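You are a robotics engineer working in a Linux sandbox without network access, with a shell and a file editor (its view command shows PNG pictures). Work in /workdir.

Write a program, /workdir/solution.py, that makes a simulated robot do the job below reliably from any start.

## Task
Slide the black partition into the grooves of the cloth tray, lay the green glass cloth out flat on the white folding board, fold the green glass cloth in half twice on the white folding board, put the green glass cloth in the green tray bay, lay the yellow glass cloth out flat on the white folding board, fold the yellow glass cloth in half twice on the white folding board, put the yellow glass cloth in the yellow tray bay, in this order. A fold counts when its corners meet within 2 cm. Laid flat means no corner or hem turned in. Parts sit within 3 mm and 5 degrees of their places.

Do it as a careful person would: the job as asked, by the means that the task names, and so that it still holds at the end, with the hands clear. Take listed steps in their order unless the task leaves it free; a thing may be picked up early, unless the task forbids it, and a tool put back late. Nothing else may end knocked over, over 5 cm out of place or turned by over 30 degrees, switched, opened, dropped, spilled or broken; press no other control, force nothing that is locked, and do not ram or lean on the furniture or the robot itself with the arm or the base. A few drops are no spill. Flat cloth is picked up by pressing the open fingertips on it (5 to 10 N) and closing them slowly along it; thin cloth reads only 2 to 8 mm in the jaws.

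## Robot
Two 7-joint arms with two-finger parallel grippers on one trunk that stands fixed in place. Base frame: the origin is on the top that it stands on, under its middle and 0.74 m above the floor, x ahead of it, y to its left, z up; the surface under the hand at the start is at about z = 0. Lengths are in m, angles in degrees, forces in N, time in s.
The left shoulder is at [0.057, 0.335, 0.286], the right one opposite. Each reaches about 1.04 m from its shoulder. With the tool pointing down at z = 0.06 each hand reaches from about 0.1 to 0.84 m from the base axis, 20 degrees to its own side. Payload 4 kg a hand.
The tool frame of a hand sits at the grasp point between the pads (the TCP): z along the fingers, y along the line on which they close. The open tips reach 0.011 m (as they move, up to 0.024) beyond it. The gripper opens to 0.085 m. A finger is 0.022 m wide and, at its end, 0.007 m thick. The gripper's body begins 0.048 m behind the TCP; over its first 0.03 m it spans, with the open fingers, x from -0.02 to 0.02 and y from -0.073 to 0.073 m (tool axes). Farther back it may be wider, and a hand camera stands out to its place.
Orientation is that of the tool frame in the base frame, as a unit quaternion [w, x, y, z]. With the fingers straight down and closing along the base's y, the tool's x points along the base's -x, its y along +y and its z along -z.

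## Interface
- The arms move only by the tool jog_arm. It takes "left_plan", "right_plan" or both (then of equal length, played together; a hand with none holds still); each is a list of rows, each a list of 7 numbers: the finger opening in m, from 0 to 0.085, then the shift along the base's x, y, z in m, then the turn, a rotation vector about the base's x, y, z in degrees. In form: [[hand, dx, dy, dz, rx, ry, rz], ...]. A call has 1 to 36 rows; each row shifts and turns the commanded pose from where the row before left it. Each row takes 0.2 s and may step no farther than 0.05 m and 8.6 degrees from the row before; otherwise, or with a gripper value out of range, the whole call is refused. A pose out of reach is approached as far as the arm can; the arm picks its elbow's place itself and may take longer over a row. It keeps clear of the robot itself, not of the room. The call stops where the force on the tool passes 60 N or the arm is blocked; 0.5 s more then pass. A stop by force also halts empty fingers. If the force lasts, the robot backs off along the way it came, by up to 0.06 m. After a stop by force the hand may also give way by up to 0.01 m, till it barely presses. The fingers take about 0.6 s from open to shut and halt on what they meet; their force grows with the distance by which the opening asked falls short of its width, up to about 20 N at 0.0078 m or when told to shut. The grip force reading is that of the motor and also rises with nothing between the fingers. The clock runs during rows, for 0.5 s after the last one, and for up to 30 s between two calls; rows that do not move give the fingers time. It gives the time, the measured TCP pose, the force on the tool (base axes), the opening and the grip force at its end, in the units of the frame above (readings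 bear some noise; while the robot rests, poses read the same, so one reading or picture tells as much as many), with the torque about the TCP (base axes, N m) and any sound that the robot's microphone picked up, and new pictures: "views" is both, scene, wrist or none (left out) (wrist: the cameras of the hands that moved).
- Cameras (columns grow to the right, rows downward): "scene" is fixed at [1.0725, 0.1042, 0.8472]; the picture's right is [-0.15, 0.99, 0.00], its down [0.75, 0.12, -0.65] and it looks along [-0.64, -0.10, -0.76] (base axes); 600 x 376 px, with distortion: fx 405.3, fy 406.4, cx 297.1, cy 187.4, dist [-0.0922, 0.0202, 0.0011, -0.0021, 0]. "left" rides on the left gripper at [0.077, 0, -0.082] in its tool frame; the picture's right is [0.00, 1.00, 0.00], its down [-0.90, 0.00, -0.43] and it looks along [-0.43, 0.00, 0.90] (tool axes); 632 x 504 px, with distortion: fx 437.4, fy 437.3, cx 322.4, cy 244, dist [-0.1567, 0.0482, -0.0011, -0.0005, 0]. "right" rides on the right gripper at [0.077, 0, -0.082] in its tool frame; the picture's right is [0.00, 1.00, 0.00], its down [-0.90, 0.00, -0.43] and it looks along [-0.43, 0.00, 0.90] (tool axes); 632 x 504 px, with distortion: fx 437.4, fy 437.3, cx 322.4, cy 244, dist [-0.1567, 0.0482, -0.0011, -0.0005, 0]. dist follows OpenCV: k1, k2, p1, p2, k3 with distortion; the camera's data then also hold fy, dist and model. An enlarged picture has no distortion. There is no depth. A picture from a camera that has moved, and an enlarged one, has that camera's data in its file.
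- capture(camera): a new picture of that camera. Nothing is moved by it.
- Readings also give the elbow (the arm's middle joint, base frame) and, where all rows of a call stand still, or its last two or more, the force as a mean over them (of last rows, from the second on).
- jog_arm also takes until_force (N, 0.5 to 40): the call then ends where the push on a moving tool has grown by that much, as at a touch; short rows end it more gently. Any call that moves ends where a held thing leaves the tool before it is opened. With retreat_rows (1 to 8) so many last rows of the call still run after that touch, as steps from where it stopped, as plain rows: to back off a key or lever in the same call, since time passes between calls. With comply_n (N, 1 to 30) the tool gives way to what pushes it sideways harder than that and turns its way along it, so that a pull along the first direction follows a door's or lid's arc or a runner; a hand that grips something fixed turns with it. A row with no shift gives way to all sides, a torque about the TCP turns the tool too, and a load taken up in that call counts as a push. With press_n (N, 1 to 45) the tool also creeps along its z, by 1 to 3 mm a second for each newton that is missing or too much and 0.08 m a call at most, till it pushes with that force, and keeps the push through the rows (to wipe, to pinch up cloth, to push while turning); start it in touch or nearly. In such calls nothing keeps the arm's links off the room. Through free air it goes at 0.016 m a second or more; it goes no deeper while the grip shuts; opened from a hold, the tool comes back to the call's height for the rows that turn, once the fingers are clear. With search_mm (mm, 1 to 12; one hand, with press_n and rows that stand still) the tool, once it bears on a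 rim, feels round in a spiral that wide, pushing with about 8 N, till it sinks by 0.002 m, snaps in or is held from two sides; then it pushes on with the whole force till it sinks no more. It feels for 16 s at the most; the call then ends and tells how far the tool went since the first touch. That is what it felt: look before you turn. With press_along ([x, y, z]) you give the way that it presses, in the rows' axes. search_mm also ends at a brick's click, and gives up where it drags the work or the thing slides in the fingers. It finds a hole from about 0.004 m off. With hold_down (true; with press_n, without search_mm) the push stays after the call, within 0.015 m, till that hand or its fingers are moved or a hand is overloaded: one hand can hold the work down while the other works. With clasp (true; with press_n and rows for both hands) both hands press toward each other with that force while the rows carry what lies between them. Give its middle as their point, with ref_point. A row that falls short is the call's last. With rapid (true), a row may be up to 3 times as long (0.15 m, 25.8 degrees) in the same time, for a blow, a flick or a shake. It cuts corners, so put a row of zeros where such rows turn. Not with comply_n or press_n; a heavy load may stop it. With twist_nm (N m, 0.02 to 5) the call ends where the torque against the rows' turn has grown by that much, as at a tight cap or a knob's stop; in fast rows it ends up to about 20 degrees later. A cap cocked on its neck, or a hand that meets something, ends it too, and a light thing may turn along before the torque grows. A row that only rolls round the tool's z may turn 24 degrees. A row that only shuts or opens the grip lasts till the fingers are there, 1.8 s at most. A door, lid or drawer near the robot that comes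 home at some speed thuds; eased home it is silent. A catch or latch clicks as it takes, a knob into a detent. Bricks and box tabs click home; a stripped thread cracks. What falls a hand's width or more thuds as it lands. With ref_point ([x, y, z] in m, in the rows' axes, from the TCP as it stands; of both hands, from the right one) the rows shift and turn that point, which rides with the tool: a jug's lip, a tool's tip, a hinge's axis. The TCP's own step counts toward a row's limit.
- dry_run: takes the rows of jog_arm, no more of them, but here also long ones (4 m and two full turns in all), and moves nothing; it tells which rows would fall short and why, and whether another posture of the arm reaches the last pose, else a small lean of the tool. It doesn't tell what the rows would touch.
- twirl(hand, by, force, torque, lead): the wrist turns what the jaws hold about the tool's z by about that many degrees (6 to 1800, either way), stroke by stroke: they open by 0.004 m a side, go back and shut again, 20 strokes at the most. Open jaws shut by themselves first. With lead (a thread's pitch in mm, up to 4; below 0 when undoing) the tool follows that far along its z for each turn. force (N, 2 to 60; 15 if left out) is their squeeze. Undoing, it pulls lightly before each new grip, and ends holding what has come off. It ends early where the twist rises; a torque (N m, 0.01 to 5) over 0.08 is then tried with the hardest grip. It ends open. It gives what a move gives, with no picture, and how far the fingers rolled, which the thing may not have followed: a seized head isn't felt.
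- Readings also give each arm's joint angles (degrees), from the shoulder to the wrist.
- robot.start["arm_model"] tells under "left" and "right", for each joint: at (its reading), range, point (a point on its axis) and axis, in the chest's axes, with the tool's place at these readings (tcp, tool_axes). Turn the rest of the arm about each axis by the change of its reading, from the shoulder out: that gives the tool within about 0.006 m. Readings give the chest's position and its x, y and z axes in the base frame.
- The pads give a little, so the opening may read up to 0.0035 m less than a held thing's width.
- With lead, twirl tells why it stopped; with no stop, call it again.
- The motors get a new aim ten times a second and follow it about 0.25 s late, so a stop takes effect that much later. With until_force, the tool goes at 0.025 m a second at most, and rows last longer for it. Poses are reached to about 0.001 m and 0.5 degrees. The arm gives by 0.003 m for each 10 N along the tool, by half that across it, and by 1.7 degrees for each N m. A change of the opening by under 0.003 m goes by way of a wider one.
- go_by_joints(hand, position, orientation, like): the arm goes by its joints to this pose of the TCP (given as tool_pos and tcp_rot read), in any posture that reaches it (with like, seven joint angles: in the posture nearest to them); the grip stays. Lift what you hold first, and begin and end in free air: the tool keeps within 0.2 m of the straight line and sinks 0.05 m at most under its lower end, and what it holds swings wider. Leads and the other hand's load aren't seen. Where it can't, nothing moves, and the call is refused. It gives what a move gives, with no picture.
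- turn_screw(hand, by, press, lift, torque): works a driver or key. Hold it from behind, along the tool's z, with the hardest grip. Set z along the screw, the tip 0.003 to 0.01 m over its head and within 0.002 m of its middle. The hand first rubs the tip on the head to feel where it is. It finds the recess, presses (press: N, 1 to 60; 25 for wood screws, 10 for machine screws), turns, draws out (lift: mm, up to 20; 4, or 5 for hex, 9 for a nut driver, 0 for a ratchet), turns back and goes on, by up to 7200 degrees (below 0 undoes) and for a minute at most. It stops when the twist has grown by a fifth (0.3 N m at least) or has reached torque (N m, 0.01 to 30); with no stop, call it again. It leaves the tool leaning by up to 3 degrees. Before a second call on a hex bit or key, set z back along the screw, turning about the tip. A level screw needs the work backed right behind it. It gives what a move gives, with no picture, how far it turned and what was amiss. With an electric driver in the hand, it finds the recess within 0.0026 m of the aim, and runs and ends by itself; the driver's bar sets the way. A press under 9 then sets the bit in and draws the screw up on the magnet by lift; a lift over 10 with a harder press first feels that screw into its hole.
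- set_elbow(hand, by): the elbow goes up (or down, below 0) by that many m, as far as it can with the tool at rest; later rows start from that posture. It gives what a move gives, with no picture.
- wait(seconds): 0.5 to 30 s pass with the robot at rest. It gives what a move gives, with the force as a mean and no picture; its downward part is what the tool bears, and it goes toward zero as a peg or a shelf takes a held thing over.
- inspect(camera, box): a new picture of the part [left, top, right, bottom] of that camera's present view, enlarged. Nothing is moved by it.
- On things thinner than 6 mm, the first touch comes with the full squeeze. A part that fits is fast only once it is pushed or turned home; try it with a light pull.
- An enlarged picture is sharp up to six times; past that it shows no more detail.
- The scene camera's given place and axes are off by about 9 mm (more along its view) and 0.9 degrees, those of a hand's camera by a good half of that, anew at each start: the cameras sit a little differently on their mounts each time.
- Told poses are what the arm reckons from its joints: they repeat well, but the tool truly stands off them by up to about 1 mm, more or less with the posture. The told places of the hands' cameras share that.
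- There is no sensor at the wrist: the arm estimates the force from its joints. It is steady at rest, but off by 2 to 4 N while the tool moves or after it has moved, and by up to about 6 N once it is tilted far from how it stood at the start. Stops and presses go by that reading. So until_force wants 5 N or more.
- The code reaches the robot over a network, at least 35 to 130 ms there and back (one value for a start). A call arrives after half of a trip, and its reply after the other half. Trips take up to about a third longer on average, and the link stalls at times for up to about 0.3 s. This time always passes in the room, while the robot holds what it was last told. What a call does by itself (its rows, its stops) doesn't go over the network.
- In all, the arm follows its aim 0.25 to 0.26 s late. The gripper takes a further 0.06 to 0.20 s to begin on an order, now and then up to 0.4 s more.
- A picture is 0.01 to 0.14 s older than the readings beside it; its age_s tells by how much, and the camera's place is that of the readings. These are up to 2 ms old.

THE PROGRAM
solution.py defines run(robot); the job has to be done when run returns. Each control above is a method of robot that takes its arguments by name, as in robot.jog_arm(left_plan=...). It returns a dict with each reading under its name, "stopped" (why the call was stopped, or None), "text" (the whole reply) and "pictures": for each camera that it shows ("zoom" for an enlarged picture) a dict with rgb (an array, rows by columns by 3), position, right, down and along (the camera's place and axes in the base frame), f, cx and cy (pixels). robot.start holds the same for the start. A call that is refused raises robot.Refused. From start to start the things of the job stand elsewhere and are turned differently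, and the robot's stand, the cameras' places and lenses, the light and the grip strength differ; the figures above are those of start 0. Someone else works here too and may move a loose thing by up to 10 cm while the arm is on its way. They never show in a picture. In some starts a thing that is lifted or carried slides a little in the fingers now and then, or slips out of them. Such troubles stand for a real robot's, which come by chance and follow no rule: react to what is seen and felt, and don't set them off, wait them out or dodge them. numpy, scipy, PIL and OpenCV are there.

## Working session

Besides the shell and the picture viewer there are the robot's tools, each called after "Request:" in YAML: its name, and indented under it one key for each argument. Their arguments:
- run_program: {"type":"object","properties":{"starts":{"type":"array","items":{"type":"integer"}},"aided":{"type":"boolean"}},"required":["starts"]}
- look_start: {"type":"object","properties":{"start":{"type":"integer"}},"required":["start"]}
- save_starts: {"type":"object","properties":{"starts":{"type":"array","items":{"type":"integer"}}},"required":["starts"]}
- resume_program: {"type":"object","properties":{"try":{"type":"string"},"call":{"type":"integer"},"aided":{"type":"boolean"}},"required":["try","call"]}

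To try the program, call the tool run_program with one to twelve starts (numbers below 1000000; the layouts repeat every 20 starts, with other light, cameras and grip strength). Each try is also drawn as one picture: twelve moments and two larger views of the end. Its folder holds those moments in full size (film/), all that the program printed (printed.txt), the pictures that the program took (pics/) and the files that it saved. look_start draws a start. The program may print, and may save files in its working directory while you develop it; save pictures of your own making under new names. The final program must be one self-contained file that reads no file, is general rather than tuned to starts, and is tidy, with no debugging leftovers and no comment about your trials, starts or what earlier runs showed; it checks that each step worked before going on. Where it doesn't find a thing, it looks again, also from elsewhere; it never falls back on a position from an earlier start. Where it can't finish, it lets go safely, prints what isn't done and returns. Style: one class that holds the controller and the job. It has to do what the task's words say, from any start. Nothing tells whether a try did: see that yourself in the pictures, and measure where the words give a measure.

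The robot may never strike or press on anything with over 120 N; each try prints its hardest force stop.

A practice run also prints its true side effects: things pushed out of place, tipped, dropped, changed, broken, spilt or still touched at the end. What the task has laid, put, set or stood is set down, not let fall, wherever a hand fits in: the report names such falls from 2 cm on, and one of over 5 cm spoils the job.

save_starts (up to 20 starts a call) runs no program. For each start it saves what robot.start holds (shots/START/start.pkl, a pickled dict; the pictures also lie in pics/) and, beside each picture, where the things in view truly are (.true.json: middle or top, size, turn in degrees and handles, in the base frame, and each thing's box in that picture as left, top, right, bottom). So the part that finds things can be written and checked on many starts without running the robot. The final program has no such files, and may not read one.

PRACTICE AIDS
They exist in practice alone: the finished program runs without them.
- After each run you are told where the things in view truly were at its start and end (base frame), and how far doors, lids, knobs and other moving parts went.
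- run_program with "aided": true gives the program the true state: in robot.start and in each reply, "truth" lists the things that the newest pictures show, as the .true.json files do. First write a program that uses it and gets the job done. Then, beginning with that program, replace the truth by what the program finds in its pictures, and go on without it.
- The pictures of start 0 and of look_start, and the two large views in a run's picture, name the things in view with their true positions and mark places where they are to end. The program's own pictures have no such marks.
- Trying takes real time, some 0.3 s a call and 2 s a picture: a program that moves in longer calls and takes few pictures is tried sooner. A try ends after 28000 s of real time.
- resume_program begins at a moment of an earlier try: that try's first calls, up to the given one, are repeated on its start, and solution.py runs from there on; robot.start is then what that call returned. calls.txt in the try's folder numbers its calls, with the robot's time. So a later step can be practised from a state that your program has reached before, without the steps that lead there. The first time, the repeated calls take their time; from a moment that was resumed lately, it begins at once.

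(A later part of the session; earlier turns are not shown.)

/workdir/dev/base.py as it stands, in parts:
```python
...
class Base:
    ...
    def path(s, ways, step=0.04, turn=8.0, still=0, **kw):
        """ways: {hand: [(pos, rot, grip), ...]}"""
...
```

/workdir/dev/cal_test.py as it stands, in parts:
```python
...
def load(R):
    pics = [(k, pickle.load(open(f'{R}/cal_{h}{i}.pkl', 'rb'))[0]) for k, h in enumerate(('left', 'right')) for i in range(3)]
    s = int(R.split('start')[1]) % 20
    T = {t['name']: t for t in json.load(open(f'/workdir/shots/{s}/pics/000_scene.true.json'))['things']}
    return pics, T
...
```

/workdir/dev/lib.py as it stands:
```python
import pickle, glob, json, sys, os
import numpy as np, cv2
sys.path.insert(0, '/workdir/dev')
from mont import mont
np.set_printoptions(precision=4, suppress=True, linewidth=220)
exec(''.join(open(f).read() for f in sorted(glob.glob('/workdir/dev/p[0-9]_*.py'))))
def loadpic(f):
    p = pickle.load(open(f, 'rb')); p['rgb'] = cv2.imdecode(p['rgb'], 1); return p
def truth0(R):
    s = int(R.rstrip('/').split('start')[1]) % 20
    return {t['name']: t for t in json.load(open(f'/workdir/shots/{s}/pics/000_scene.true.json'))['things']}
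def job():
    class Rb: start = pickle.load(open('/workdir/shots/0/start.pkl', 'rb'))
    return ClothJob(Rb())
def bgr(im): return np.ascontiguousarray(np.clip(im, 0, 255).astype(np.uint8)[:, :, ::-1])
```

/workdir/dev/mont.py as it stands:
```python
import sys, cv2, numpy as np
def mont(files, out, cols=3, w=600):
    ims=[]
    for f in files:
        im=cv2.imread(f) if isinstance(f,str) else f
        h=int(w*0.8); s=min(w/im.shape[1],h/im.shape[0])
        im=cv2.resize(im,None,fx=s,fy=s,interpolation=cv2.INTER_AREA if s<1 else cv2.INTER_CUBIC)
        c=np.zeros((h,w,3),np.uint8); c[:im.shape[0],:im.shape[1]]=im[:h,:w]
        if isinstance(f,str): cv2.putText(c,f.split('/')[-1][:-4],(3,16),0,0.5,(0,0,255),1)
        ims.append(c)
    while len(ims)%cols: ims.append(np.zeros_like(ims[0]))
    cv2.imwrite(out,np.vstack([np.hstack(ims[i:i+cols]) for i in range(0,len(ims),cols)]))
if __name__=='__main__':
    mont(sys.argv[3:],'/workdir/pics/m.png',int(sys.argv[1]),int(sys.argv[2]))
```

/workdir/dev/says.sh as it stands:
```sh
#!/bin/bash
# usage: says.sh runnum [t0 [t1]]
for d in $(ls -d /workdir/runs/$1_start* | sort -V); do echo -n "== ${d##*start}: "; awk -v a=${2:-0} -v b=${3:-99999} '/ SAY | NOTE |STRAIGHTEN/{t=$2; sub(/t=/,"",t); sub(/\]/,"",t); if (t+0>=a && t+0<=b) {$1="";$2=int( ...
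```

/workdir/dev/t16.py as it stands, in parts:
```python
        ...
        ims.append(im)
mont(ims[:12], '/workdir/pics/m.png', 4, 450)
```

Request:
run_program:
  starts: [514,515,516,517,518,519,520,521,522,523,524,525]

```text
start 514: the program ran to its end; ended at 1053 s after 610 calls; force stops 0; side effects: none; picture: runs/065_start514/film.png
truly, at the start (base frame, m): partition middle [0.32, 0.18, 0.03], turned 90.0 degrees; green glass cloth middle [0.588, -0.19, 0.016], its own corners [[0.579, -0.21, 0.001], [0.696, -0.187, 0.001], [0.581, -0.187, 0.003], [0.574, -0.176, 0.003]], 36% lying open; white folding board top [0.535, 0.155, 0.005], turned 90.0 degrees; green tray bay top [0.614, 0.465, 0.004], turned 90.0 degrees; yellow glass cloth middle [0.328, -0.196, 0.014], its own corners [[0.242, -0.178, 0.003], [0.349, -0.127, 0.001], [0.255, -0.245, 0.001], [0.231, -0.164, 0.001]], 29% lying open; yellow tray bay top [0.426, 0.465, 0.004], turned 90.0 degrees; cloth tray middle [0.52, 0.465, 0.018], turned 90.0 degrees
truly, at the end (base frame, m): partition middle [0.52, 0.465, 0.034], turned 90.0 degrees; green glass cloth middle [0.614, 0.48, 0.009], its own corners [[0.688, 0.542, 0.008], [0.686, 0.532, 0.012], [0.685, 0.531, 0.005], [0.686, 0.528, 0.007]], 27% lying open; white folding board top [0.535, 0.155, 0.005], turned 90.0 degrees; green tray bay top [0.614, 0.465, 0.004], turned 90.0 degrees; yellow glass cloth middle [0.422, 0.476, 0.009], its own corners [[0.499, 0.535, 0.006], [0.497, 0.529, 0.005], [0.497, 0.523, 0.009], [0.496, 0.53, 0.008]], 28% lying open; yellow tray bay top [0.426, 0.465, 0.004], turned 90.0 degrees; cloth tray middle [0.52, 0.465, 0.018], turned 90.0 degrees; box of nitrile gloves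 middle [0.07, 0.57, 0.033], turned 85.0 degrees
The partition is fitted and both cloths lie folded in their bays.

start 515: the program ran to its end; ended at 581 s after 318 calls; force stops 0; side effects: none; picture: runs/065_start515/film.png
truly, at the start (base frame, m): partition middle [0.32, 0.13, 0.03], turned 90.0 degrees; green glass cloth middle [0.563, -0.236, 0.016], its own corners [[0.556, -0.257, 0.001], [0.67, -0.222, 0.001], [0.555, -0.234, 0.003], [0.547, -0.223, 0.003]], 35% lying open; white folding board top [0.535, 0.105, 0.005], turned 90.0 degrees; green tray bay top [0.614, 0.415, 0.004], turned 90.0 degrees; yellow glass cloth middle [0.372, -0.216, 0.014], its own corners [[0.291, -0.181, 0.003], [0.407, -0.152, 0.001], [0.29, -0.248, 0.001], [0.284, -0.164, 0.001]], 30% lying open; yellow tray bay top [0.426, 0.415, 0.004], turned 90.0 degrees; cloth tray middle [0.52, 0.415, 0.018], turned 90.0 degrees
truly, at the end (base frame, m): partition middle [0.521, 0.415, 0.034], turned 90.0 degrees; green glass cloth middle [0.611, 0.43, 0.008], its own corners [[0.686, 0.496, 0.006], [0.684, 0.483, 0.011], [0.683, 0.477, 0.005], [0.685, 0.482, 0.007]], 29% lying open; white folding board top [0.535, 0.105, 0.005], turned 90.0 degrees; green tray bay top [0.614, 0.415, 0.004], turned 90.0 degrees; yellow glass cloth middle [0.422, 0.44, 0.01], its own corners [[0.498, 0.485, 0.011], [0.493, 0.49, 0.01], [0.495, 0.489, 0.005], [0.491, 0.497, 0.012]], 27% lying open; yellow tray bay top [0.426, 0.415, 0.004], turned 90.0 degrees; cloth tray middle [0.52, 0.415, 0.018], turned 90.0 degrees; box of nitrile gloves middle [0.07, 0.52, 0.033], turned 85.0 degrees
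The partition is fitted and both cloths lie folded in their bays.

start 516: the program ran to its end; ended at 1339 s after 695 calls; force stops 0; side effects: none; picture: runs/065_start516/film.png
truly, at the start (base frame, m): partition middle [0.22, 0.18, 0.03], turned 90.0 degrees; green glass cloth middle [0.498, -0.204, 0.016], its own corners [[0.489, -0.225, 0.001], [0.605, -0.196, 0.001], [0.49, -0.202, 0.003], [0.483, -0.191, 0.003]], 36% lying open; white folding board top [0.435, 0.155, 0.005], turned 90.0 degrees; green tray bay top [0.514, 0.465, 0.004], turned 90.0 degrees; yellow glass cloth middle [0.239, -0.128, 0.014], its own corners [[0.159, -0.09, 0.003], [0.277, -0.066, 0.001], [0.155, -0.158, 0.001], [0.153, -0.073, 0.001]], 30% lying open; yellow tray bay top [0.326, 0.465, 0.004], turned 90.0 degrees; cloth tray middle [0.42, 0.465, 0.018], turned 90.0 degrees
truly, at the end (base frame, m): partition middle [0.42, 0.465, 0.034], turned 90.0 degrees; green glass cloth middle [0.514, 0.479, 0.008], its own corners [[0.586, 0.543, 0.005], [0.585, 0.537, 0.007], [0.584, 0.536, 0.008], [0.586, 0.523, 0.012]], 27% lying open; green tray bay top [0.514, 0.465, 0.004], turned 90.0 degrees; yellow glass cloth middle [0.327, 0.479, 0.009], its own corners [[0.407, 0.534, 0.012], [0.4, 0.527, 0.005], [0.401, 0.53, 0.01], [0.396, 0.537, 0.01]], 27% lying open; yellow tray bay top [0.326, 0.465, 0.004], turned 90.0 degrees; cloth tray middle [0.42, 0.465, 0.018], turned 90.0 degrees
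The partition is fitted and both cloths lie folded in their bays.

start 517: the program ran to its end; ended at 2283 s after 1195 calls; force stops 0; side effects: none; picture: runs/065_start517/film.png
truly, at the start (base frame, m): partition middle [0.22, 0.13, 0.03], turned 90.0 degrees; green glass cloth middle [0.48, -0.259, 0.016], its own corners [[0.47, -0.28, 0.001], [0.588, -0.261, 0.001], [0.472, -0.256, 0.003], [0.466, -0.245, 0.003]], 36% lying open; white folding board top [0.435, 0.105, 0.005], turned 90.0 degrees; green tray bay top [0.514, 0.415, 0.004], turned 90.0 degrees; yellow glass cloth middle [0.272, -0.217, 0.014], its own corners [[0.191, -0.181, 0.003], [0.307, -0.152, 0.001], [0.19, -0.248, 0.001], [0.184, -0.164, 0.001]], 30% lying open; yellow tray bay top [0.326, 0.415, 0.004], turned 90.0 degrees; cloth tray middle [0.42, 0.415, 0.018], turned 90.0 degrees
truly, at the end (base frame, m): partition middle [0.42, 0.415, 0.034], turned 90.0 degrees; green glass cloth middle [0.505, 0.429, 0.009], its own corners [[0.581, 0.501, 0.008], [0.581, 0.477, 0.011], [0.58, 0.471, 0.009], [0.574, 0.48, 0.012]], 29% lying open; white folding board top [0.435, 0.105, 0.005], turned 90.0 degrees; green tray bay top [0.514, 0.415, 0.004], turned 90.0 degrees; yellow glass cloth middle [0.314, 0.437, 0.01], its own corners [[0.393, 0.487, 0.018], [0.386, 0.49, 0.014], [0.388, 0.488, 0.005], [0.375, 0.493, 0.016]], 27% lying open; yellow tray bay top [0.326, 0.415, 0.004], turned 90.0 degrees; cloth tray middle [0.42, 0.415, 0.018], turned 90.0 degrees
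The partition is fitted and both cloths lie folded in their bays.

start 518: the program ran to its end; ended at 1305 s after 714 calls; force stops 0; side effects: none; picture: runs/065_start518/film.png
truly, at the start (base frame, m): partition middle [0.32, 0.13, 0.03], turned 90.0 degrees; green glass cloth middle [0.604, -0.222, 0.016], its own corners [[0.597, -0.244, 0.001], [0.711, -0.208, 0.001], [0.596, -0.22, 0.003], [0.588, -0.21, 0.003]], 36% lying open; white folding board top [0.535, 0.105, 0.005], turned 90.0 degrees; green tray bay top [0.614, 0.415, 0.004], turned 90.0 degrees; yellow glass cloth middle [0.323, -0.232, 0.014], its own corners [[0.24, -0.2, 0.003], [0.355, -0.166, 0.001], [0.242, -0.268, 0.001], [0.232, -0.184, 0.001]], 30% lying open; yellow tray bay top [0.426, 0.415, 0.004], turned 90.0 degrees; cloth tray middle [0.52, 0.415, 0.018], turned 90.0 degrees
truly, at the end (base frame, m): partition middle [0.52, 0.416, 0.034], turned 90.0 degrees; green glass cloth middle [0.609, 0.425, 0.008], its own corners [[0.683, 0.494, 0.008], [0.68, 0.479, 0.01], [0.675, 0.484, 0.005], [0.678, 0.481, 0.006]], 27% lying open; white folding board top [0.535, 0.105, 0.005], turned 90.0 degrees; green tray bay top [0.614, 0.415, 0.004], turned 90.0 degrees; yellow glass cloth middle [0.424, 0.431, 0.008], its own corners [[0.499, 0.492, 0.008], [0.498, 0.485, 0.005], [0.497, 0.48, 0.012], [0.501, 0.483, 0.008]], 28% lying open; yellow tray bay top [0.426, 0.415, 0.004], turned 90.0 degrees; cloth tray middle [0.52, 0.415, 0.018], turned 90.0 degrees; box of nitrile gloves middle [0.07, 0.52, 0.033], turned 85.0 degrees
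The partition is fitted and both cloths lie folded in their bays.

start 519: the program ran to its end; ended at 889 s after 493 calls; force stops 0; side effects: none; picture: runs/065_start519/film.png
truly, at the start (base frame, m): partition middle [0.27, 0.13, 0.03], turned 90.0 degrees; green glass cloth middle [0.546, -0.236, 0.016], its own corners [[0.542, -0.258, 0.001], [0.65, -0.207, 0.001], [0.538, -0.235, 0.004], [0.529, -0.225, 0.003]], 35% lying open; white folding board top [0.485, 0.105, 0.005], turned 90.0 degrees; green tray bay top [0.564, 0.415, 0.004], turned 90.0 degrees; yellow glass cloth middle [0.279, -0.24, 0.014], its own corners [[0.19, -0.232, 0.003], [0.292, -0.168, 0.001], [0.211, -0.297, 0.001], [0.178, -0.219, 0.001]], 30% lying open; yellow tray bay top [0.376, 0.415, 0.004], turned 90.0 degrees; cloth tray middle [0.47, 0.415, 0.018], turned 90.0 degrees
truly, at the end (base frame, m): partition middle [0.469, 0.415, 0.034], turned 90.0 degrees; green glass cloth middle [0.563, 0.429, 0.008], its own corners [[0.636, 0.494, 0.006], [0.638, 0.48, 0.012], [0.631, 0.479, 0.005], [0.634, 0.484, 0.006]], 28% lying open; white folding board top [0.485, 0.105, 0.005], turned 90.0 degrees; green tray bay top [0.564, 0.415, 0.004], turned 90.0 degrees; yellow glass cloth middle [0.368, 0.43, 0.008], its own corners [[0.441, 0.492, 0.009], [0.446, 0.486, 0.009], [0.439, 0.479, 0.016], [0.439, 0.486, 0.005]], 28% lying open; yellow tray bay top [0.376, 0.415, 0.004], turned 90.0 degrees; cloth tray middle [0.47, 0.415, 0.018], turned 90.0 degrees; box of nitrile gloves middle [0.02, 0.52, 0.033], turned 85.0 degrees
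The partition is fitted and both cloths lie folded in their bays.

start 520: the program ran to its end; ended at 1464 s after 742 calls; force stops 0; side effects: none; picture: runs/065_start520/film.png
truly, at the start (base frame, m): partition middle [0.32, 0.13, 0.03], turned 90.0 degrees; green glass cloth middle [0.607, -0.248, 0.016], its own corners [[0.598, -0.269, 0.001], [0.715, -0.244, 0.001], [0.599, -0.246, 0.003], [0.593, -0.234, 0.003]], 36% lying open; white folding board top [0.535, 0.105, 0.005], turned 90.0 degrees; green tray bay top [0.614, 0.415, 0.004], turned 90.0 degrees; yellow glass cloth middle [0.311, -0.198, 0.014], its own corners [[0.235, -0.152, 0.003], [0.354, -0.139, 0.001], [0.225, -0.219, 0.001], [0.23, -0.135, 0.001]], 29% lying open; yellow tray bay top [0.426, 0.415, 0.004], turned 90.0 degrees; cloth tray middle [0.52, 0.415, 0.018], turned 90.0 degrees
truly, at the end (base frame, m): partition middle [0.52, 0.416, 0.034], turned 90.0 degrees; green glass cloth middle [0.608, 0.428, 0.01], its own corners [[0.693, 0.476, 0.009], [0.668, 0.461, 0.005], [0.686, 0.47, 0.006], [0.683, 0.478, 0.007]], 27% lying open; white folding board top [0.535, 0.105, 0.005], turned 90.0 degrees; green tray bay top [0.614, 0.418, 0.004], turned 90.0 degrees; yellow glass cloth middle [0.426, 0.426, 0.009], its own corners [[0.498, 0.485, 0.006], [0.5, 0.483, 0.007], [0.499, 0.475, 0.017], [0.495, 0.478, 0.005]], 28% lying open; yellow tray bay top [0.426, 0.416, 0.004], turned 90.0 degrees; cloth tray middle [0.52, 0.417, 0.018], turned 90.0 degrees; box of nitrile gloves middle [0.07, 0.52, 0.033], turned 85.0 degrees
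The partition is fitted and both cloths lie folded in their bays.

start 521: the program ran to its end; ended at 836 s after 422 calls; force stops 0; side effects: none; picture: runs/065_start521/film.png
truly, at the start (base frame, m): partition middle [0.32, 0.13, 0.03], turned 90.0 degrees; green glass cloth middle [0.609, -0.178, 0.016], its own corners [[0.603, -0.2, 0.001], [0.715, -0.158, 0.001], [0.601, -0.176, 0.003], [0.593, -0.166, 0.003]], 36% lying open; white folding board top [0.535, 0.105, 0.005], turned 90.0 degrees; green tray bay top [0.614, 0.415, 0.004], turned 90.0 degrees; yellow glass cloth middle [0.338, -0.277, 0.014], its own corners [[0.258, -0.239, 0.003], [0.375, -0.214, 0.001], [0.255, -0.307, 0.001], [0.252, -0.222, 0.001]], 30% lying open; yellow tray bay top [0.426, 0.415, 0.004], turned 90.0 degrees; cloth tray middle [0.52, 0.415, 0.018], turned 90.0 degrees
truly, at the end (base frame, m): partition middle [0.521, 0.416, 0.034], turned 90.0 degrees; green glass cloth middle [0.612, 0.428, 0.008], its own corners [[0.687, 0.498, 0.006], [0.683, 0.483, 0.012], [0.679, 0.481, 0.005], [0.683, 0.483, 0.007]], 28% lying open; white folding board top [0.535, 0.105, 0.005], turned 90.0 degrees; green tray bay top [0.614, 0.415, 0.004], turned 90.0 degrees; yellow glass cloth middle [0.422, 0.43, 0.008], its own corners [[0.499, 0.487, 0.008], [0.497, 0.485, 0.005], [0.497, 0.473, 0.015], [0.497, 0.481, 0.016]], 27% lying open; yellow tray bay top [0.426, 0.415, 0.004], turned 90.0 degrees; cloth tray middle [0.52, 0.415, 0.018], turned 90.0 degrees; box of nitrile gloves middle [0.07, 0.52, 0.033], turned 85.0 degrees
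The partition is fitted and both cloths lie folded in their bays.

start 522: the program ran to its end; ended at 1137 s after 588 calls; force stops 0; side effects: none; picture: runs/065_start522/film.png
truly, at the start (base frame, m): partition middle [0.32, 0.13, 0.03], turned 90.0 degrees; green glass cloth middle [0.601, -0.212, 0.016], its own corners [[0.599, -0.234, 0.001], [0.703, -0.174, 0.001], [0.593, -0.212, 0.003], [0.584, -0.203, 0.003]], 36% lying open; white folding board top [0.535, 0.105, 0.005], turned 90.0 degrees; green tray bay top [0.614, 0.415, 0.004], turned 90.0 degrees; yellow glass cloth middle [0.342, -0.263, 0.014], its own corners [[0.253, -0.258, 0.003], [0.353, -0.19, 0.001], [0.276, -0.322, 0.001], [0.241, -0.245, 0.001]], 30% lying open; yellow tray bay top [0.426, 0.415, 0.004], turned 90.0 degrees; cloth tray middle [0.52, 0.415, 0.018], turned 90.0 degrees
truly, at the end (base frame, m): partition middle [0.519, 0.42, 0.034], turned 91.0 degrees; green glass cloth middle [0.61, 0.442, 0.01], its own corners [[0.684, 0.51, 0.005], [0.681, 0.489, 0.007], [0.683, 0.489, 0.005], [0.678, 0.498, 0.014]], 28% lying open; white folding board top [0.535, 0.105, 0.005], turned 90.0 degrees; green tray bay top [0.613, 0.422, 0.004], turned 91.0 degrees; yellow glass cloth middle [0.427, 0.432, 0.009], its own corners [[0.497, 0.493, 0.005], [0.495, 0.485, 0.005], [0.494, 0.487, 0.012], [0.504, 0.489, 0.007]], 28% lying open; yellow tray bay top [0.425, 0.418, 0.004], turned 91.0 degrees; cloth tray middle [0.519, 0.42, 0.018], turned 91.0 degrees; box of nitrile gloves middle [0.07, 0.52, 0.033], turned 85.0 degrees
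The partition is fitted and both cloths lie folded in their bays.

start 523: the program ran to its end; ended at 1246 s after 611 calls; force stops 0; side effects: none; picture: runs/065_start523/film.png
truly, at the start (base frame, m): partition middle [0.32, 0.13, 0.03], turned 90.0 degrees; green glass cloth middle [0.593, -0.24, 0.016], its own corners [[0.581, -0.26, 0.001], [0.7, -0.25, 0.001], [0.585, -0.237, 0.003], [0.58, -0.225, 0.003]], 36% lying open; white folding board top [0.535, 0.105, 0.005], turned 90.0 degrees; green tray bay top [0.614, 0.415, 0.004], turned 90.0 degrees; yellow glass cloth middle [0.347, -0.16, 0.014], its own corners [[0.267, -0.122, 0.003], [0.385, -0.097, 0.001], [0.263, -0.19, 0.001], [0.261, -0.105, 0.001]], 30% lying open; yellow tray bay top [0.426, 0.415, 0.004], turned 90.0 degrees; cloth tray middle [0.52, 0.415, 0.018], turned 90.0 degrees
truly, at the end (base frame, m): partition middle [0.52, 0.417, 0.034], turned 90.0 degrees; green glass cloth middle [0.607, 0.427, 0.009], its own corners [[0.686, 0.486, 0.008], [0.683, 0.475, 0.007], [0.68, 0.472, 0.005], [0.681, 0.477, 0.013]], 28% lying open; white folding board top [0.535, 0.105, 0.005], turned 90.0 degrees; green tray bay top [0.614, 0.416, 0.004], turned 90.0 degrees; yellow glass cloth middle [0.426, 0.434, 0.009], its own corners [[0.502, 0.495, 0.008], [0.5, 0.48, 0.016], [0.497, 0.488, 0.005], [0.497, 0.487, 0.007]], 28% lying open; yellow tray bay top [0.426, 0.416, 0.004], turned 90.0 degrees; cloth tray middle [0.52, 0.416, 0.018], turned 90.0 degrees; box of nitrile gloves middle [0.07, 0.52, 0.033], turned 85.0 degrees
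The partition is fitted and both cloths lie folded in their bays.

start 524: the program ran to its end; ended at 949 s after 509 calls; force stops 0; side effects: none; picture: runs/065_start524/film.png
truly, at the start (base frame, m): partition middle [0.32, 0.13, 0.03], turned 90.0 degrees; green glass cloth middle [0.584, -0.223, 0.016], its own corners [[0.578, -0.245, 0.001], [0.691, -0.205, 0.001], [0.576, -0.222, 0.003], [0.568, -0.211, 0.003]], 35% lying open; white folding board top [0.535, 0.105, 0.005], turned 90.0 degrees; green tray bay top [0.614, 0.415, 0.004], turned 90.0 degrees; yellow glass cloth middle [0.319, -0.218, 0.014], its own corners [[0.232, -0.206, 0.003], [0.336, -0.148, 0.001], [0.249, -0.271, 0.001], [0.221, -0.192, 0.001]], 30% lying open; yellow tray bay top [0.426, 0.415, 0.004], turned 90.0 degrees; cloth tray middle [0.52, 0.415, 0.018], turned 90.0 degrees
truly, at the end (base frame, m): partition middle [0.521, 0.417, 0.034], turned 90.0 degrees; green glass cloth middle [0.609, 0.434, 0.008], its own corners [[0.683, 0.496, 0.008], [0.68, 0.482, 0.011], [0.677, 0.488, 0.005], [0.681, 0.488, 0.007]], 28% lying open; white folding board top [0.535, 0.105, 0.005], turned 90.0 degrees; green tray bay top [0.614, 0.418, 0.004], turned 90.0 degrees; yellow glass cloth middle [0.424, 0.432, 0.008], its own corners [[0.502, 0.49, 0.005], [0.502, 0.485, 0.009], [0.5, 0.475, 0.016], [0.497, 0.479, 0.005]], 28% lying open; yellow tray bay top [0.426, 0.416, 0.004], turned 90.0 degrees; cloth tray middle [0.52, 0.417, 0.018], turned 90.0 degrees; box of nitrile gloves middle [0.07, 0.52, 0.033], turned 85.0 degrees
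The partition is fitted and both cloths lie folded in their bays.

start 525: the program ran to its end; ended at 759 s after 384 calls; force stops 0; side effects: none; picture: runs/065_start525/film.png
truly, at the start (base frame, m): partition middle [0.22, 0.18, 0.03], turned 90.0 degrees; green glass cloth middle [0.483, -0.175, 0.016], its own corners [[0.478, -0.198, 0.001], [0.587, -0.149, 0.001], [0.475, -0.174, 0.003], [0.466, -0.165, 0.003]], 36% lying open; white folding board top [0.435, 0.155, 0.005], turned 90.0 degrees; green tray bay top [0.514, 0.465, 0.004], turned 90.0 degrees; yellow glass cloth middle [0.215, -0.153, 0.014], its own corners [[0.126, -0.147, 0.003], [0.226, -0.081, 0.001], [0.148, -0.211, 0.001], [0.114, -0.133, 0.001]], 30% lying open; yellow tray bay top [0.326, 0.465, 0.004], turned 90.0 degrees; cloth tray middle [0.42, 0.465, 0.018], turned 90.0 degrees
truly, at the end (base frame, m): partition middle [0.421, 0.466, 0.034], turned 90.0 degrees; green glass cloth middle [0.509, 0.478, 0.008], its own corners [[0.587, 0.541, 0.008], [0.584, 0.523, 0.01], [0.581, 0.527, 0.005], [0.585, 0.527, 0.007]], 28% lying open; white folding board top [0.435, 0.155, 0.005], turned 90.0 degrees; green tray bay top [0.514, 0.465, 0.004], turned 90.0 degrees; yellow glass cloth middle [0.318, 0.486, 0.01], its own corners [[0.39, 0.535, 0.018], [0.391, 0.537, 0.01], [0.392, 0.536, 0.005], [0.385, 0.537, 0.021]], 27% lying open; yellow tray bay top [0.326, 0.465, 0.004], turned 90.0 degrees; cloth tray middle [0.42, 0.465, 0.018], turned 90.0 degrees
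The partition is fitted and both cloths lie folded in their bays.
```

```bash
cd /workdir; ls runs/065_start514 | head; ls runs/065_start514/pics | wc -l; ls runs/065_start514/pics | tail -8; head -5 runs/065_start514/calls.txt | cut -c1-250; cat > /tmp/g.py <<'E'
import numpy as np
D = {514: ([[0.688, 0.542, 0.008], [0.686, 0.532, 0.012], [0.685, 0.531, 0.005], [0.686, 0.528, 0.007]], [[0.499, 0.535, 0.006], [0.497, 0.529, 0.005], [0.497, 0.523, 0.009], [0.496, 0.53, 0.008]]),
515: ([[0.686, 0.496, 0.006], [0.684, 0.483, 0.011], [0.683, 0.477, 0.005], [0.685, 0.482, 0.007]], [[0.498, 0.485, 0.011], [0.493, 0.49, 0.01], [0.495, 0.489, 0.005], [0.491, 0.497, 0.012]]),
516: ([[0.586, 0.543, 0.005], [0.585, 0.537, 0.007], [0.584, 0.536, 0.008], [0.586, 0.523, 0.012]], [[0.407, 0.534, 0.012], [0.4, 0.527, 0.005], [0.401, 0.53, 0.01], [0.396, 0.537, 0.01]]),
517: ([[0.581, 0.501, 0.008], [0.581, 0.477, 0.011], [0.58, 0.471, 0.009], [0.574, 0.48, 0.012]], [[0.393, 0.487, 0.018], [0.386, 0.49, 0.014], [0.388, 0.488, 0.005], [0.375, 0.493, 0.016]]),
518: ([[0.683, 0.494, 0.008], [0.68, 0.479, 0.01], [0.675, 0.484, 0.005], [0.678, 0.481, 0.006]], [[0.499, 0.492, 0.008], [0.498, 0.485, 0.005], [0.497, 0.48, 0.012], [0.501, 0.483, 0.008]]),
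519: ([[0.636, 0.494, 0.006], [0.638, 0.48, 0.012], [0.631, 0.479, 0.005], [0.634, 0.484, 0.006]], [[0.441, 0.492, 0.009], [0.446, 0.486, 0.009], [0.439, 0.479, 0.016], [0.439, 0.486, 0.005]]),
520: ([[0.693, 0.476, 0.009], [0.668, 0.461, 0.005], [0.686, 0.47, 0.006], [0.683, 0.478, 0.007]], [[0.498, 0.485, 0.006], [0.5, 0.483, 0.007], [0.499, 0.475, 0.017], [0.495, 0.478, 0.005]]),
521: ([[0.687, 0.498, 0.006], [0.683, 0.483, 0.012], [0.679, 0.481, 0.005], [0.683, 0.483, 0.007]], [[0.499, 0.487, 0.008], [0.497, 0.485, 0.005], [0.497, 0.473, 0.015], [0.497, 0.481, 0.016]]),
522: ([[0.684, 0.51, 0.005], [0.681, 0.489, 0.007], [0.683, 0.489, 0.005], [0.678, 0.498, 0.014]], [[0.497, 0.493, 0.005], [0.495, 0.485, 0.005], [0.494, 0.487, 0.012], [0.504, 0.489, 0.007]]),
523: ([[0.686, 0.486, 0.008], [0.683, 0.475, 0.007], [0.68, 0.472, 0.005], [0.681, 0.477, 0.013]], [[0.502, 0.495, 0.008], [0.5, 0.48, 0.016], [0.497, 0.488, 0.005], [0.497, 0.487, 0.007]]),
524: ([[0.683, 0.496, 0.008], [0.68, 0.482, 0.011], [0.677, 0.488, 0.005], [0.681, 0.488, 0.007]], [[0.502, 0.49, 0.005], [0.502, 0.485, 0.009], [0.5, 0.475, 0.016], [0.497, 0.479, 0.005]]),
525: ([[0.587, 0.541, 0.008], [0.584, 0.523, 0.01], [0.581, 0.527, 0.005], [0.585, 0.527, 0.007]], [[0.39, 0.535, 0.018], [0.391, 0.537, 0.01], [0.392, 0.536, 0.005], [0.385, 0.537, 0.021]])}
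for s, cs in D.items():
    out = []
    for c in cs:
        c = np.array(c) * 1000; d = np.linalg.norm(c[:, None] - c[None], axis=2); m = np.median(c, 0)
        out.append('%.1f (cent %.0f) %s' % (d.max(), np.linalg.norm(c - c.mean(0), axis=1).max(), np.int32(np.round(c - m))[np.argsort(c[:, 2])].tolist()))
    print(s, ' | '.join(out))
E
python3 /tmp/g.py; python3 - <<'E'
import cv2, glob, numpy as np, sys
sys.path.insert(0,'/workdir/dev')
from mont import mont
print(sorted(glob.glob('/workdir/runs/065_start514/film/*'))[-4:])
E
```

```text
calls.txt
film
film.png
pics
printed.txt
solution.py
366
637_left.json
637_left.png
644_zoom.json
644_zoom.png
645_scene.json
645_scene.png
651_left.json
651_left.png
1 1.8 s jog_arm
2 1.8 s capture
3 1.9 s capture
4 4.8 s jog_arm
5 4.8 s capture
514 14.2 (cent 9) [[-1, 0, -2], [0, -4, 0], [2, 10, 0], [0, 0, 4]] | 12.5 (cent 7) [[0, 0, -2], [2, 6, -1], [-1, 0, 1], [0, -6, 2]]
515 19.3 (cent 12) [[-2, -6, -2], [2, 14, 0], [0, 0, 0], [0, 0, 4]] | 13.9 (cent 8) [[1, 0, -6], [-1, 0, 0], [4, -4, 0], [-3, 8, 2]]
516 21.2 (cent 12) [[0, 6, -2], [0, 0, 0], [-2, 0, 0], [0, -14, 4]] | 12.1 (cent 7) [[0, -5, -5], [0, -2, 0], [-4, 5, 0], [6, 2, 2]]
517 30.0 (cent 19) [[0, 22, -2], [0, -8, -1], [0, -2, 1], [-6, 2, 2]] | 19.1 (cent 11) [[1, -1, -10], [-1, 1, -1], [-12, 4, 1], [6, -2, 3]]
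518 15.4 (cent 10) [[-4, 2, -2], [-1, -2, -1], [4, 12, 1], [1, -4, 3]] | 12.8 (cent 7) [[0, 1, -3], [0, 8, 0], [2, -1, 0], [-2, -4, 4]]
519 15.8 (cent 10) [[-4, -3, -1], [1, 12, 0], [-1, 2, 0], [3, -2, 6]] | 14.9 (cent 9) [[-1, 0, -4], [1, 6, 0], [6, 0, 0], [-1, -7, 7]]
520 29.4 (cent 18) [[-16, -12, -2], [2, -3, 0], [-2, 5, 0], [8, 3, 2]] | 14.9 (cent 10) [[-4, -2, -2], [0, 4, 0], [2, 2, 0], [0, -6, 10]]
521 18.8 (cent 13) [[-4, -2, -2], [4, 15, 0], [0, 0, 0], [0, 0, 6]] | 15.8 (cent 9) [[0, 2, -6], [2, 4, -4], [0, -10, 4], [0, -2, 4]]
522 21.3 (cent 14) [[2, 16, -1], [1, -4, -1], [-1, -4, 1], [-4, 4, 8]] | 11.4 (cent 7) [[1, 5, -1], [-1, -3, -1], [8, 1, 1], [-2, -1, 6]]
523 15.5 (cent 9) [[-2, -4, -2], [1, -1, 0], [4, 10, 0], [-1, 1, 6]] | 17.1 (cent 10) [[-2, 0, -2], [-2, 0, 0], [4, 8, 0], [2, -8, 8]]
524 14.6 (cent 8) [[-4, 0, -2], [0, 0, 0], [2, 8, 0], [0, -6, 4]] | 18.7 (cent 10) [[1, 8, -2], [-4, -3, -2], [1, 3, 2], [-1, -7, 9]]
525 18.4 (cent 12) [[-4, 0, -2], [0, 0, 0], [2, 14, 0], [0, -4, 2]] | 17.5 (cent 9) [[2, 0, -9], [0, 0, -4], [0, -2, 4], [-6, 0, 7]]
['/workdir/runs/065_start514/film/08_809s.png', '/workdir/runs/065_start514/film/09_905s.png', '/workdir/runs/065_start514/film/10_969s.png', '/workdir/runs/065_start514/film/11_1053s.png']
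```

View /workdir/runs/065_start517/film.png

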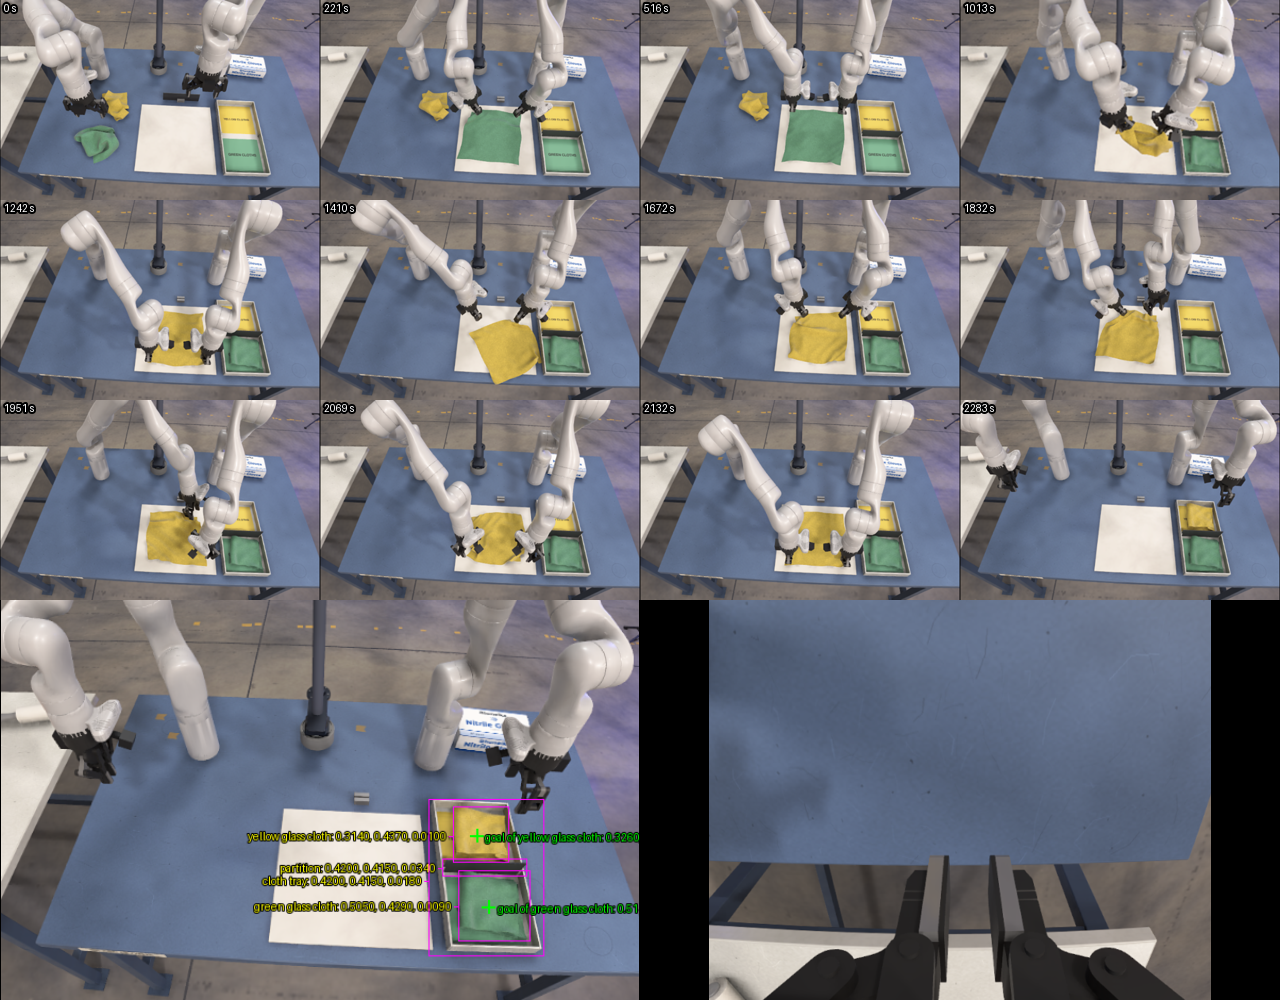

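```bash
cd /workdir/dev; cat /workdir/runs/065_start514/pics/651_left.json | tr -d ' \n' | cut -c1-400; echo; cat > /tmp/s.py <<'E'
from lib import *
ims = []
for s in range(514, 526):
    R = '/workdir/runs/065_start%d/pics/' % s
    fs = sorted(glob.glob(R + '*_left.json'), key=lambda f: int(os.path.basename(f).split('_')[0])); js = [json.load(open(f)) for f in fs]
    key = 'position' if 'position' in js[0] else 'pos'
    for k, (f, j) in enumerate(zip(fs, js)):
        if abs(j[key][2] - 0.22) < 0.004 and j['along'][0] < -0.3 and k > 10:
            im = cv2.imread(f[:-4] + 'png')[0:230, 190:450]; n = os.path.basename(f).split('_')[0]
            nxt = js[k + 1][key][2]
            im = cv2.resize(im, None, fx=1.5, fy=1.5, interpolation=cv2.INTER_CUBIC)
            cv2.putText(im, '%d #%s %s' % (s, n, 'ok' if abs(nxt - 0.4) < 0.01 else '2nd' if abs(nxt - 0.22) < 0.01 else '?'), (3, 335), 0, 0.9, (0, 0, 255), 2); ims.append(im)
mont(ims, '/workdir/pics/m.png', 6, 320)
E
PYTHONPATH=.:$PYTHONPATH python3 /tmp/s.py; ./says.sh 063 | tr ';' '\n' | grep -E "==|P flat|diag|fold1|P laid|P released|P bay|lengths" | grep -v -E "P laid.*z" | cut -c1-130 | sed 's/| l.*//; s/calib.*//' | head -120
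```

```text
{"position":[0.4927,0.4637,0.3795],"right":[0.001,-1.0,-0.0006],"down":[-0.9044,-0.0012,0.4269],"along":[-0.4269,0.0002,-0.9044],"f":437.4,"cx":322.4,"cy":244.0,"fy":437.3,"dist":[-0.1567,0.0482,-0.0011,-0.0005,0],"model":"radial","age_s":0.078}

== 404:  0 firm True
 205 P flat 0:(133 -143 6) 1:(-141 -141 6) 2:(-140 136 12) 3:(131 136 6) |
 205 diag -5.0
 224 P laid 0:(121 -150 8) 1:(116 -147 6) 2:(120 131 6) 3:(118 132 7) 
 230 fold1 [145 289] [[5, -3, 2], [-1, 1, 1]]
 266 lengths [282. 284.]
 272 P laid 0:(-34 -12 41) 1:(-36 -21 34) 2:(-38 -9 6) 3:(-39 -9 8) 
 276 P released 0:(-35 -1 8) 1:(-38 -12 9) 2:(-38 -9 6) 3:(-39 -9 8) 
 319 P laid 0:(139 366 56) 1:(128 373 62) 2:(129 365 47) 3:(127 366 48) 
 324 P bay 0:(152 382 8) 1:(141 389 10) 2:(140 386 5) 3:(140 385 7) |
 744 P flat 0:(146 -151 10) 1:(149 119 6) 2:(-126 125 8) 3:(-129 -147 14) |
 744 diag -3.3
 764 P laid 0:(116 -145 16) 1:(118 129 9) 2:(118 131 7) 3:(116 -139 6) 
 770 fold1 [144 286] [[-1, -7, 10], [0, -1, 2]]
 806 lengths [277. 279.]
 812 P laid 0:(-30 -14 41) 1:(-24 -5 9) 2:(-26 -6 7) 3:(-15 -25 29) 
 816 P released 0:(-43 -4 6) 1:(-24 -5 8) 2:(-25 -5 6) 3:(-23 -16 19) 
 865 P laid 0:(-47 363 53) 1:(-48 349 33) 2:(-49 351 34) 3:(-59 357 42) 
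 869 P bay 0:(-38 385 5) 1:(-42 365 6) 2:(-44 369 6) 3:(-50 366 14) |
== 405:  0 firm False
== 406:  0 firm True
 251 P flat 0:(135 -144 9) 1:(-140 -136 6) 2:(-137 140 9) 3:(138 128 6) |
 251 diag -12.5
 356 P flat 0:(157 -138 6) 1:(-109 -150 6) 2:(-125 126 10) 3:(150 136 6) |
 356 diag -1.3
 375 P laid 0:(114 -147 7) 1:(120 -143 6) 2:(118 131 6) 3:(118 128 10) 
 382 fold1 [143 290] [[-6, -4, 1], [0, -3, 5]]
 417 lengths [279. 286.]
 423 P laid 0:(-33 -10 37) 1:(-34 -10 39) 2:(-36 -7 6) 3:(-33 -6 12) 
 427 P released 0:(-40 1 14) 1:(-34 3 18) 2:(-35 -7 6) 3:(-34 -6 7) 
 470 P laid 0:(141 364 55) 1:(143 358 48) 2:(129 364 46) 3:(131 362 45) 
 475 P bay 0:(151 389 10) 1:(152 374 13) 2:(140 387 5) 3:(141 383 6) |
 682 P flat 0:(122 -139 9) 1:(-151 -134 6) 2:(-148 139 6) 3:(124 131 11) |
 682 diag -5.0
 703 P laid 0:(116 -147 11) 1:(119 -140 6) 2:(116 128 6) 3:(117 127 15) 
 709 fold1 [141 287] [[-3, -7, 5], [2, -1, 9]]
 744 lengths [279. 282.]
 750 P laid 0:(-31 -18 38) 1:(-32 -20 37) 2:(-29 -8 6) 3:(-28 -6 14) 
 753 P released 0:(-38 -4 10) 1:(-36 -8 12) 2:(-29 -8 6) 3:(-28 -5 8) 
 803 P laid 0:(-47 362 54) 1:(-46 357 49) 2:(-51 358 41) 3:(-47 356 43) 
 808 P bay 0:(-36 384 9) 1:(-37 371 9) 2:(-42 374 5) 3:(-38 373 7) |
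== 407:  0 firm False
 208 P flat 0:(168 -163 6) 1:(-102 -147 6) 2:(-101 121 12) 3:(167 109 7) |
 208 diag -18.4
 241 P laid 0:(123 -146 7) 1:(121 -144 6) 2:(120 129 6) 3:(120 133 9) 
 247 fold1 [144 289] [[2, -2, 1], [0, 3, 2]]
 285 lengths [283. 285.]
 292 P laid 0:(-35 -12 40) 1:(-38 -17 36) 2:(-29 -4 6) 3:(-32 -3 9) 
 296 P released 0:(-46 -4 7) 1:(-41 -7 12) 2:(-29 -4 6) 3:(-32 -3 7) 
 340 P laid 0:(143 366 58) 1:(140 361 52) 2:(140 355 38) 3:(143 357 44) 
 345 P bay 0:(154 389 7) 1:(150 377 11) 2:(148 374 5) 3:(151 377 7) |
== 408:  0 firm True
 519 P flat 0:(-152 -137 6) 1:(121 -127 6) 2:(112 141 8) 3:(-153 138 6) |
 519 diag 2.9
 540 P laid 0:(120 -145 9) 1:(117 -140 11) 2:(113 130 8) 3:(118 132 6) 
 546 fold1 [147 287] [[-2, 5, 1], [-5, -2, 2]]
 581 lengths [278. 282.]
 587 P laid 0:(-35 -17 35) 1:(-26 -16 33) 2:(-25 -8 13) 3:(-27 -3 6) 
 591 P released 0:(-34 -3 10) 1:(-34 -7 9) 2:(-26 -7 8) 3:(-27 -3 6) 
 635 P laid 0:(144 360 49) 1:(137 363 48) 2:(140 358 41) 3:(139 358 39) 
 640 P bay 0:(152 378 9) 1:(147 382 7) 2:(147 377 6) 3:(149 374 5) |
 708 P flat 0:(142 -144 6) 1:(136 123 19) 2:(-139 137 6) 3:(-140 -140 7) |
 708 diag -9.6
 746 P laid 0:(121 -144 8) 1:(115 127 21) 2:(123 136 6) 3:(116 -143 6) 
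 756 fold1 [146 284] [[5, -1, 2], [-8, -9, 15]]
 791 lengths [279. 279.]
 797 P laid 0:(-34 -14 39) 1:(-26 -9 22) 2:(-34 -3 6) 3:(-38 -21 34) 
 801 P released 0:(-44 -3 14) 1:(-27 -11 20) 2:(-35 -3 6) 3:(-46 -14 17) 
== 409:  0 firm False
 281 P flat 0:(-152 -137 6) 1:(-153 141 6) 2:(126 139 6) 3:(126 -125 6) |
 281 diag 7.4
 313 P laid 0:(123 -146 6) 1:(119 134 6) 2:(117 130 8) 3:(114 -139 8) 
 320 fold1 [145 287] [[-9, 7, 2], [-1, -4, 2]]
 356 lengths [280. 281.]
 362 P laid 0:(-36 -25 27) 1:(-30 -1 6) 2:(-25 -2 8) 3:(-27 -19 31) 
 366 P released 0:(-37 -7 10) 1:(-30 -1 6) 2:(-26 -2 8) 3:(-33 -10 9) 
 413 P laid 0:(130 354 50) 1:(128 349 39) 2:(128 349 40) 3:(120 356 47) 
 418 P bay 0:(141 368 10) 1:(137 363 5) 2:(135 364 7) 3:(131 372 9) |
 429 P bay 0:(127 366 9) 1:(123 361 5) 2:(121 362 7) 3:(117 370 9) |
 439 P bay 0:(124 358 10) 1:(121 354 5) 2:(119 355 7) 3:(115 363 9) |
 643 P flat 0:(-107 -164 8) 1:(-121 105 6) 2:(156 137 6) 3:(169 -137 7) |
 643 diag 21.9
 677 P laid 0:(123 -146 6) 1:(120 132 6) 2:(120 133 8) 3:(116 -140 10) 
 684 fold1 [146 284] [[-7, 6, 3], [0, 1, 2]]
 720 lengths [280. 276.]
 726 P laid 0:(-37 -12 40) 1:(-27 -3 6) 2:(-27 -2 8) 3:(-26 -13 36) 
 730 P released 0:(-38 2 10) 1:(-27 -3 6) 2:(-27 -2 8) 3:(-37 -7 7) 
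 790 P laid 0:(-50 364 55) 1:(-58 358 38) 2:(-57 360 42) 3:(-61 367 52) 
 795 P bay 0:(-42 383 10) 1:(-50 376 5) 2:(-50 378 6) 3:(-52 387 7) |
== 410:  0 firm True
 189 P flat 0:(-132 154 6) 1:(-135 -119 6) 2:(139 -126 6) 3:(139 146 7) |
 189 diag -8.5
 223 P laid 0:(121 145 6) 1:(121 -136 6) 2:(117 -133 8) 3:(115 138 11) 
 231 fold1 [145 287] [[-6, -6, 5], [-4, 3, 2]]
 267 lengths [280. 283.]
 273 P laid 0:(-33 1 6) 1:(-43 -18 32) 2:(-37 -14 34) 3:(-29 -5 12) 
 277 P released 0:(-34 1 6) 1:(-45 -6 8) 2:(-46 -5 6) 3:(-30 -5 8) 
 322 P laid 0:(145 350 34) 1:(145 357 46) 2:(140 360 47) 3:(139 350 31) 
 327 P bay 0:(150 369 5) 1:(151 373 10) 2:(147 377 6) 3:(143 365 7) |
 653 P flat 0:(-146 -139 6) 1:(131 -123 13) 2:(130 143 6) 3:(-142 136 20) |
 653 diag 12.0
 687 P laid 0:(122 -147 6) 1:(118 -141 15) 2:(118 132 8) 3:(120 134 6) 
 698 fold1 [145 284] [[-4, 6, 10], [-2, -2, 2]]
 734 lengths [279. 281.]
 740 P laid 0:(-40 -13 40) 1:(-30 -12 38) 2:(-29 -3 8) 3:(-31 -1 6) 
 744 P released 0:(-43 -1 9) 1:(-38 -2 8) 2:(-30 -3 8) 3:(-31 -1 6) 
 791 P laid 0:(-49 363 55) 1:(-53 361 48) 2:(-51 356 40) 3:(-50 355 38) 
 796 P bay 0:(-38 378 9) 1:(-42 376 7) 2:(-44 372 6) 3:(-42 370 5) |
== 411:  0 firm False
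== 412:  0 firm True
 199 P flat 0:(-120 156 6) 1:(-130 -120 6) 2:(144 -135 6) 3:(157 136 6) |
 199 diag -8.1
 231 P laid 0:(122 147 7) 1:(119 -133 6) 2:(119 -131 8) 3:(114 141 8) 
 242 fold1 [145 285] [[-8, -6, 2], [0, 2, 2]]
 279 lengths [280. 280.]
 285 P laid 0:(-35 -2 7) 1:(-38 -16 35) 2:(-33 -13 36) 3:(-30 -10 9) 
 289 P released 0:(-35 -2 7) 1:(-34 -4 14) 2:(-34 -3 9) 3:(-31 -9 8) 
 335 P laid 0:(139 360 46) 1:(140 359 50) 2:(139 361 50) 3:(133 359 43) 
 340 P bay 0:(150 380 8) 1:(149 376 13) 2:(148 381 10) 3:(142 379 8) |
 443 P flat 0:(125 150 6) 1:(-155 139 10) 2:(-151 -136 6) 3:(120 -125 6) |
```

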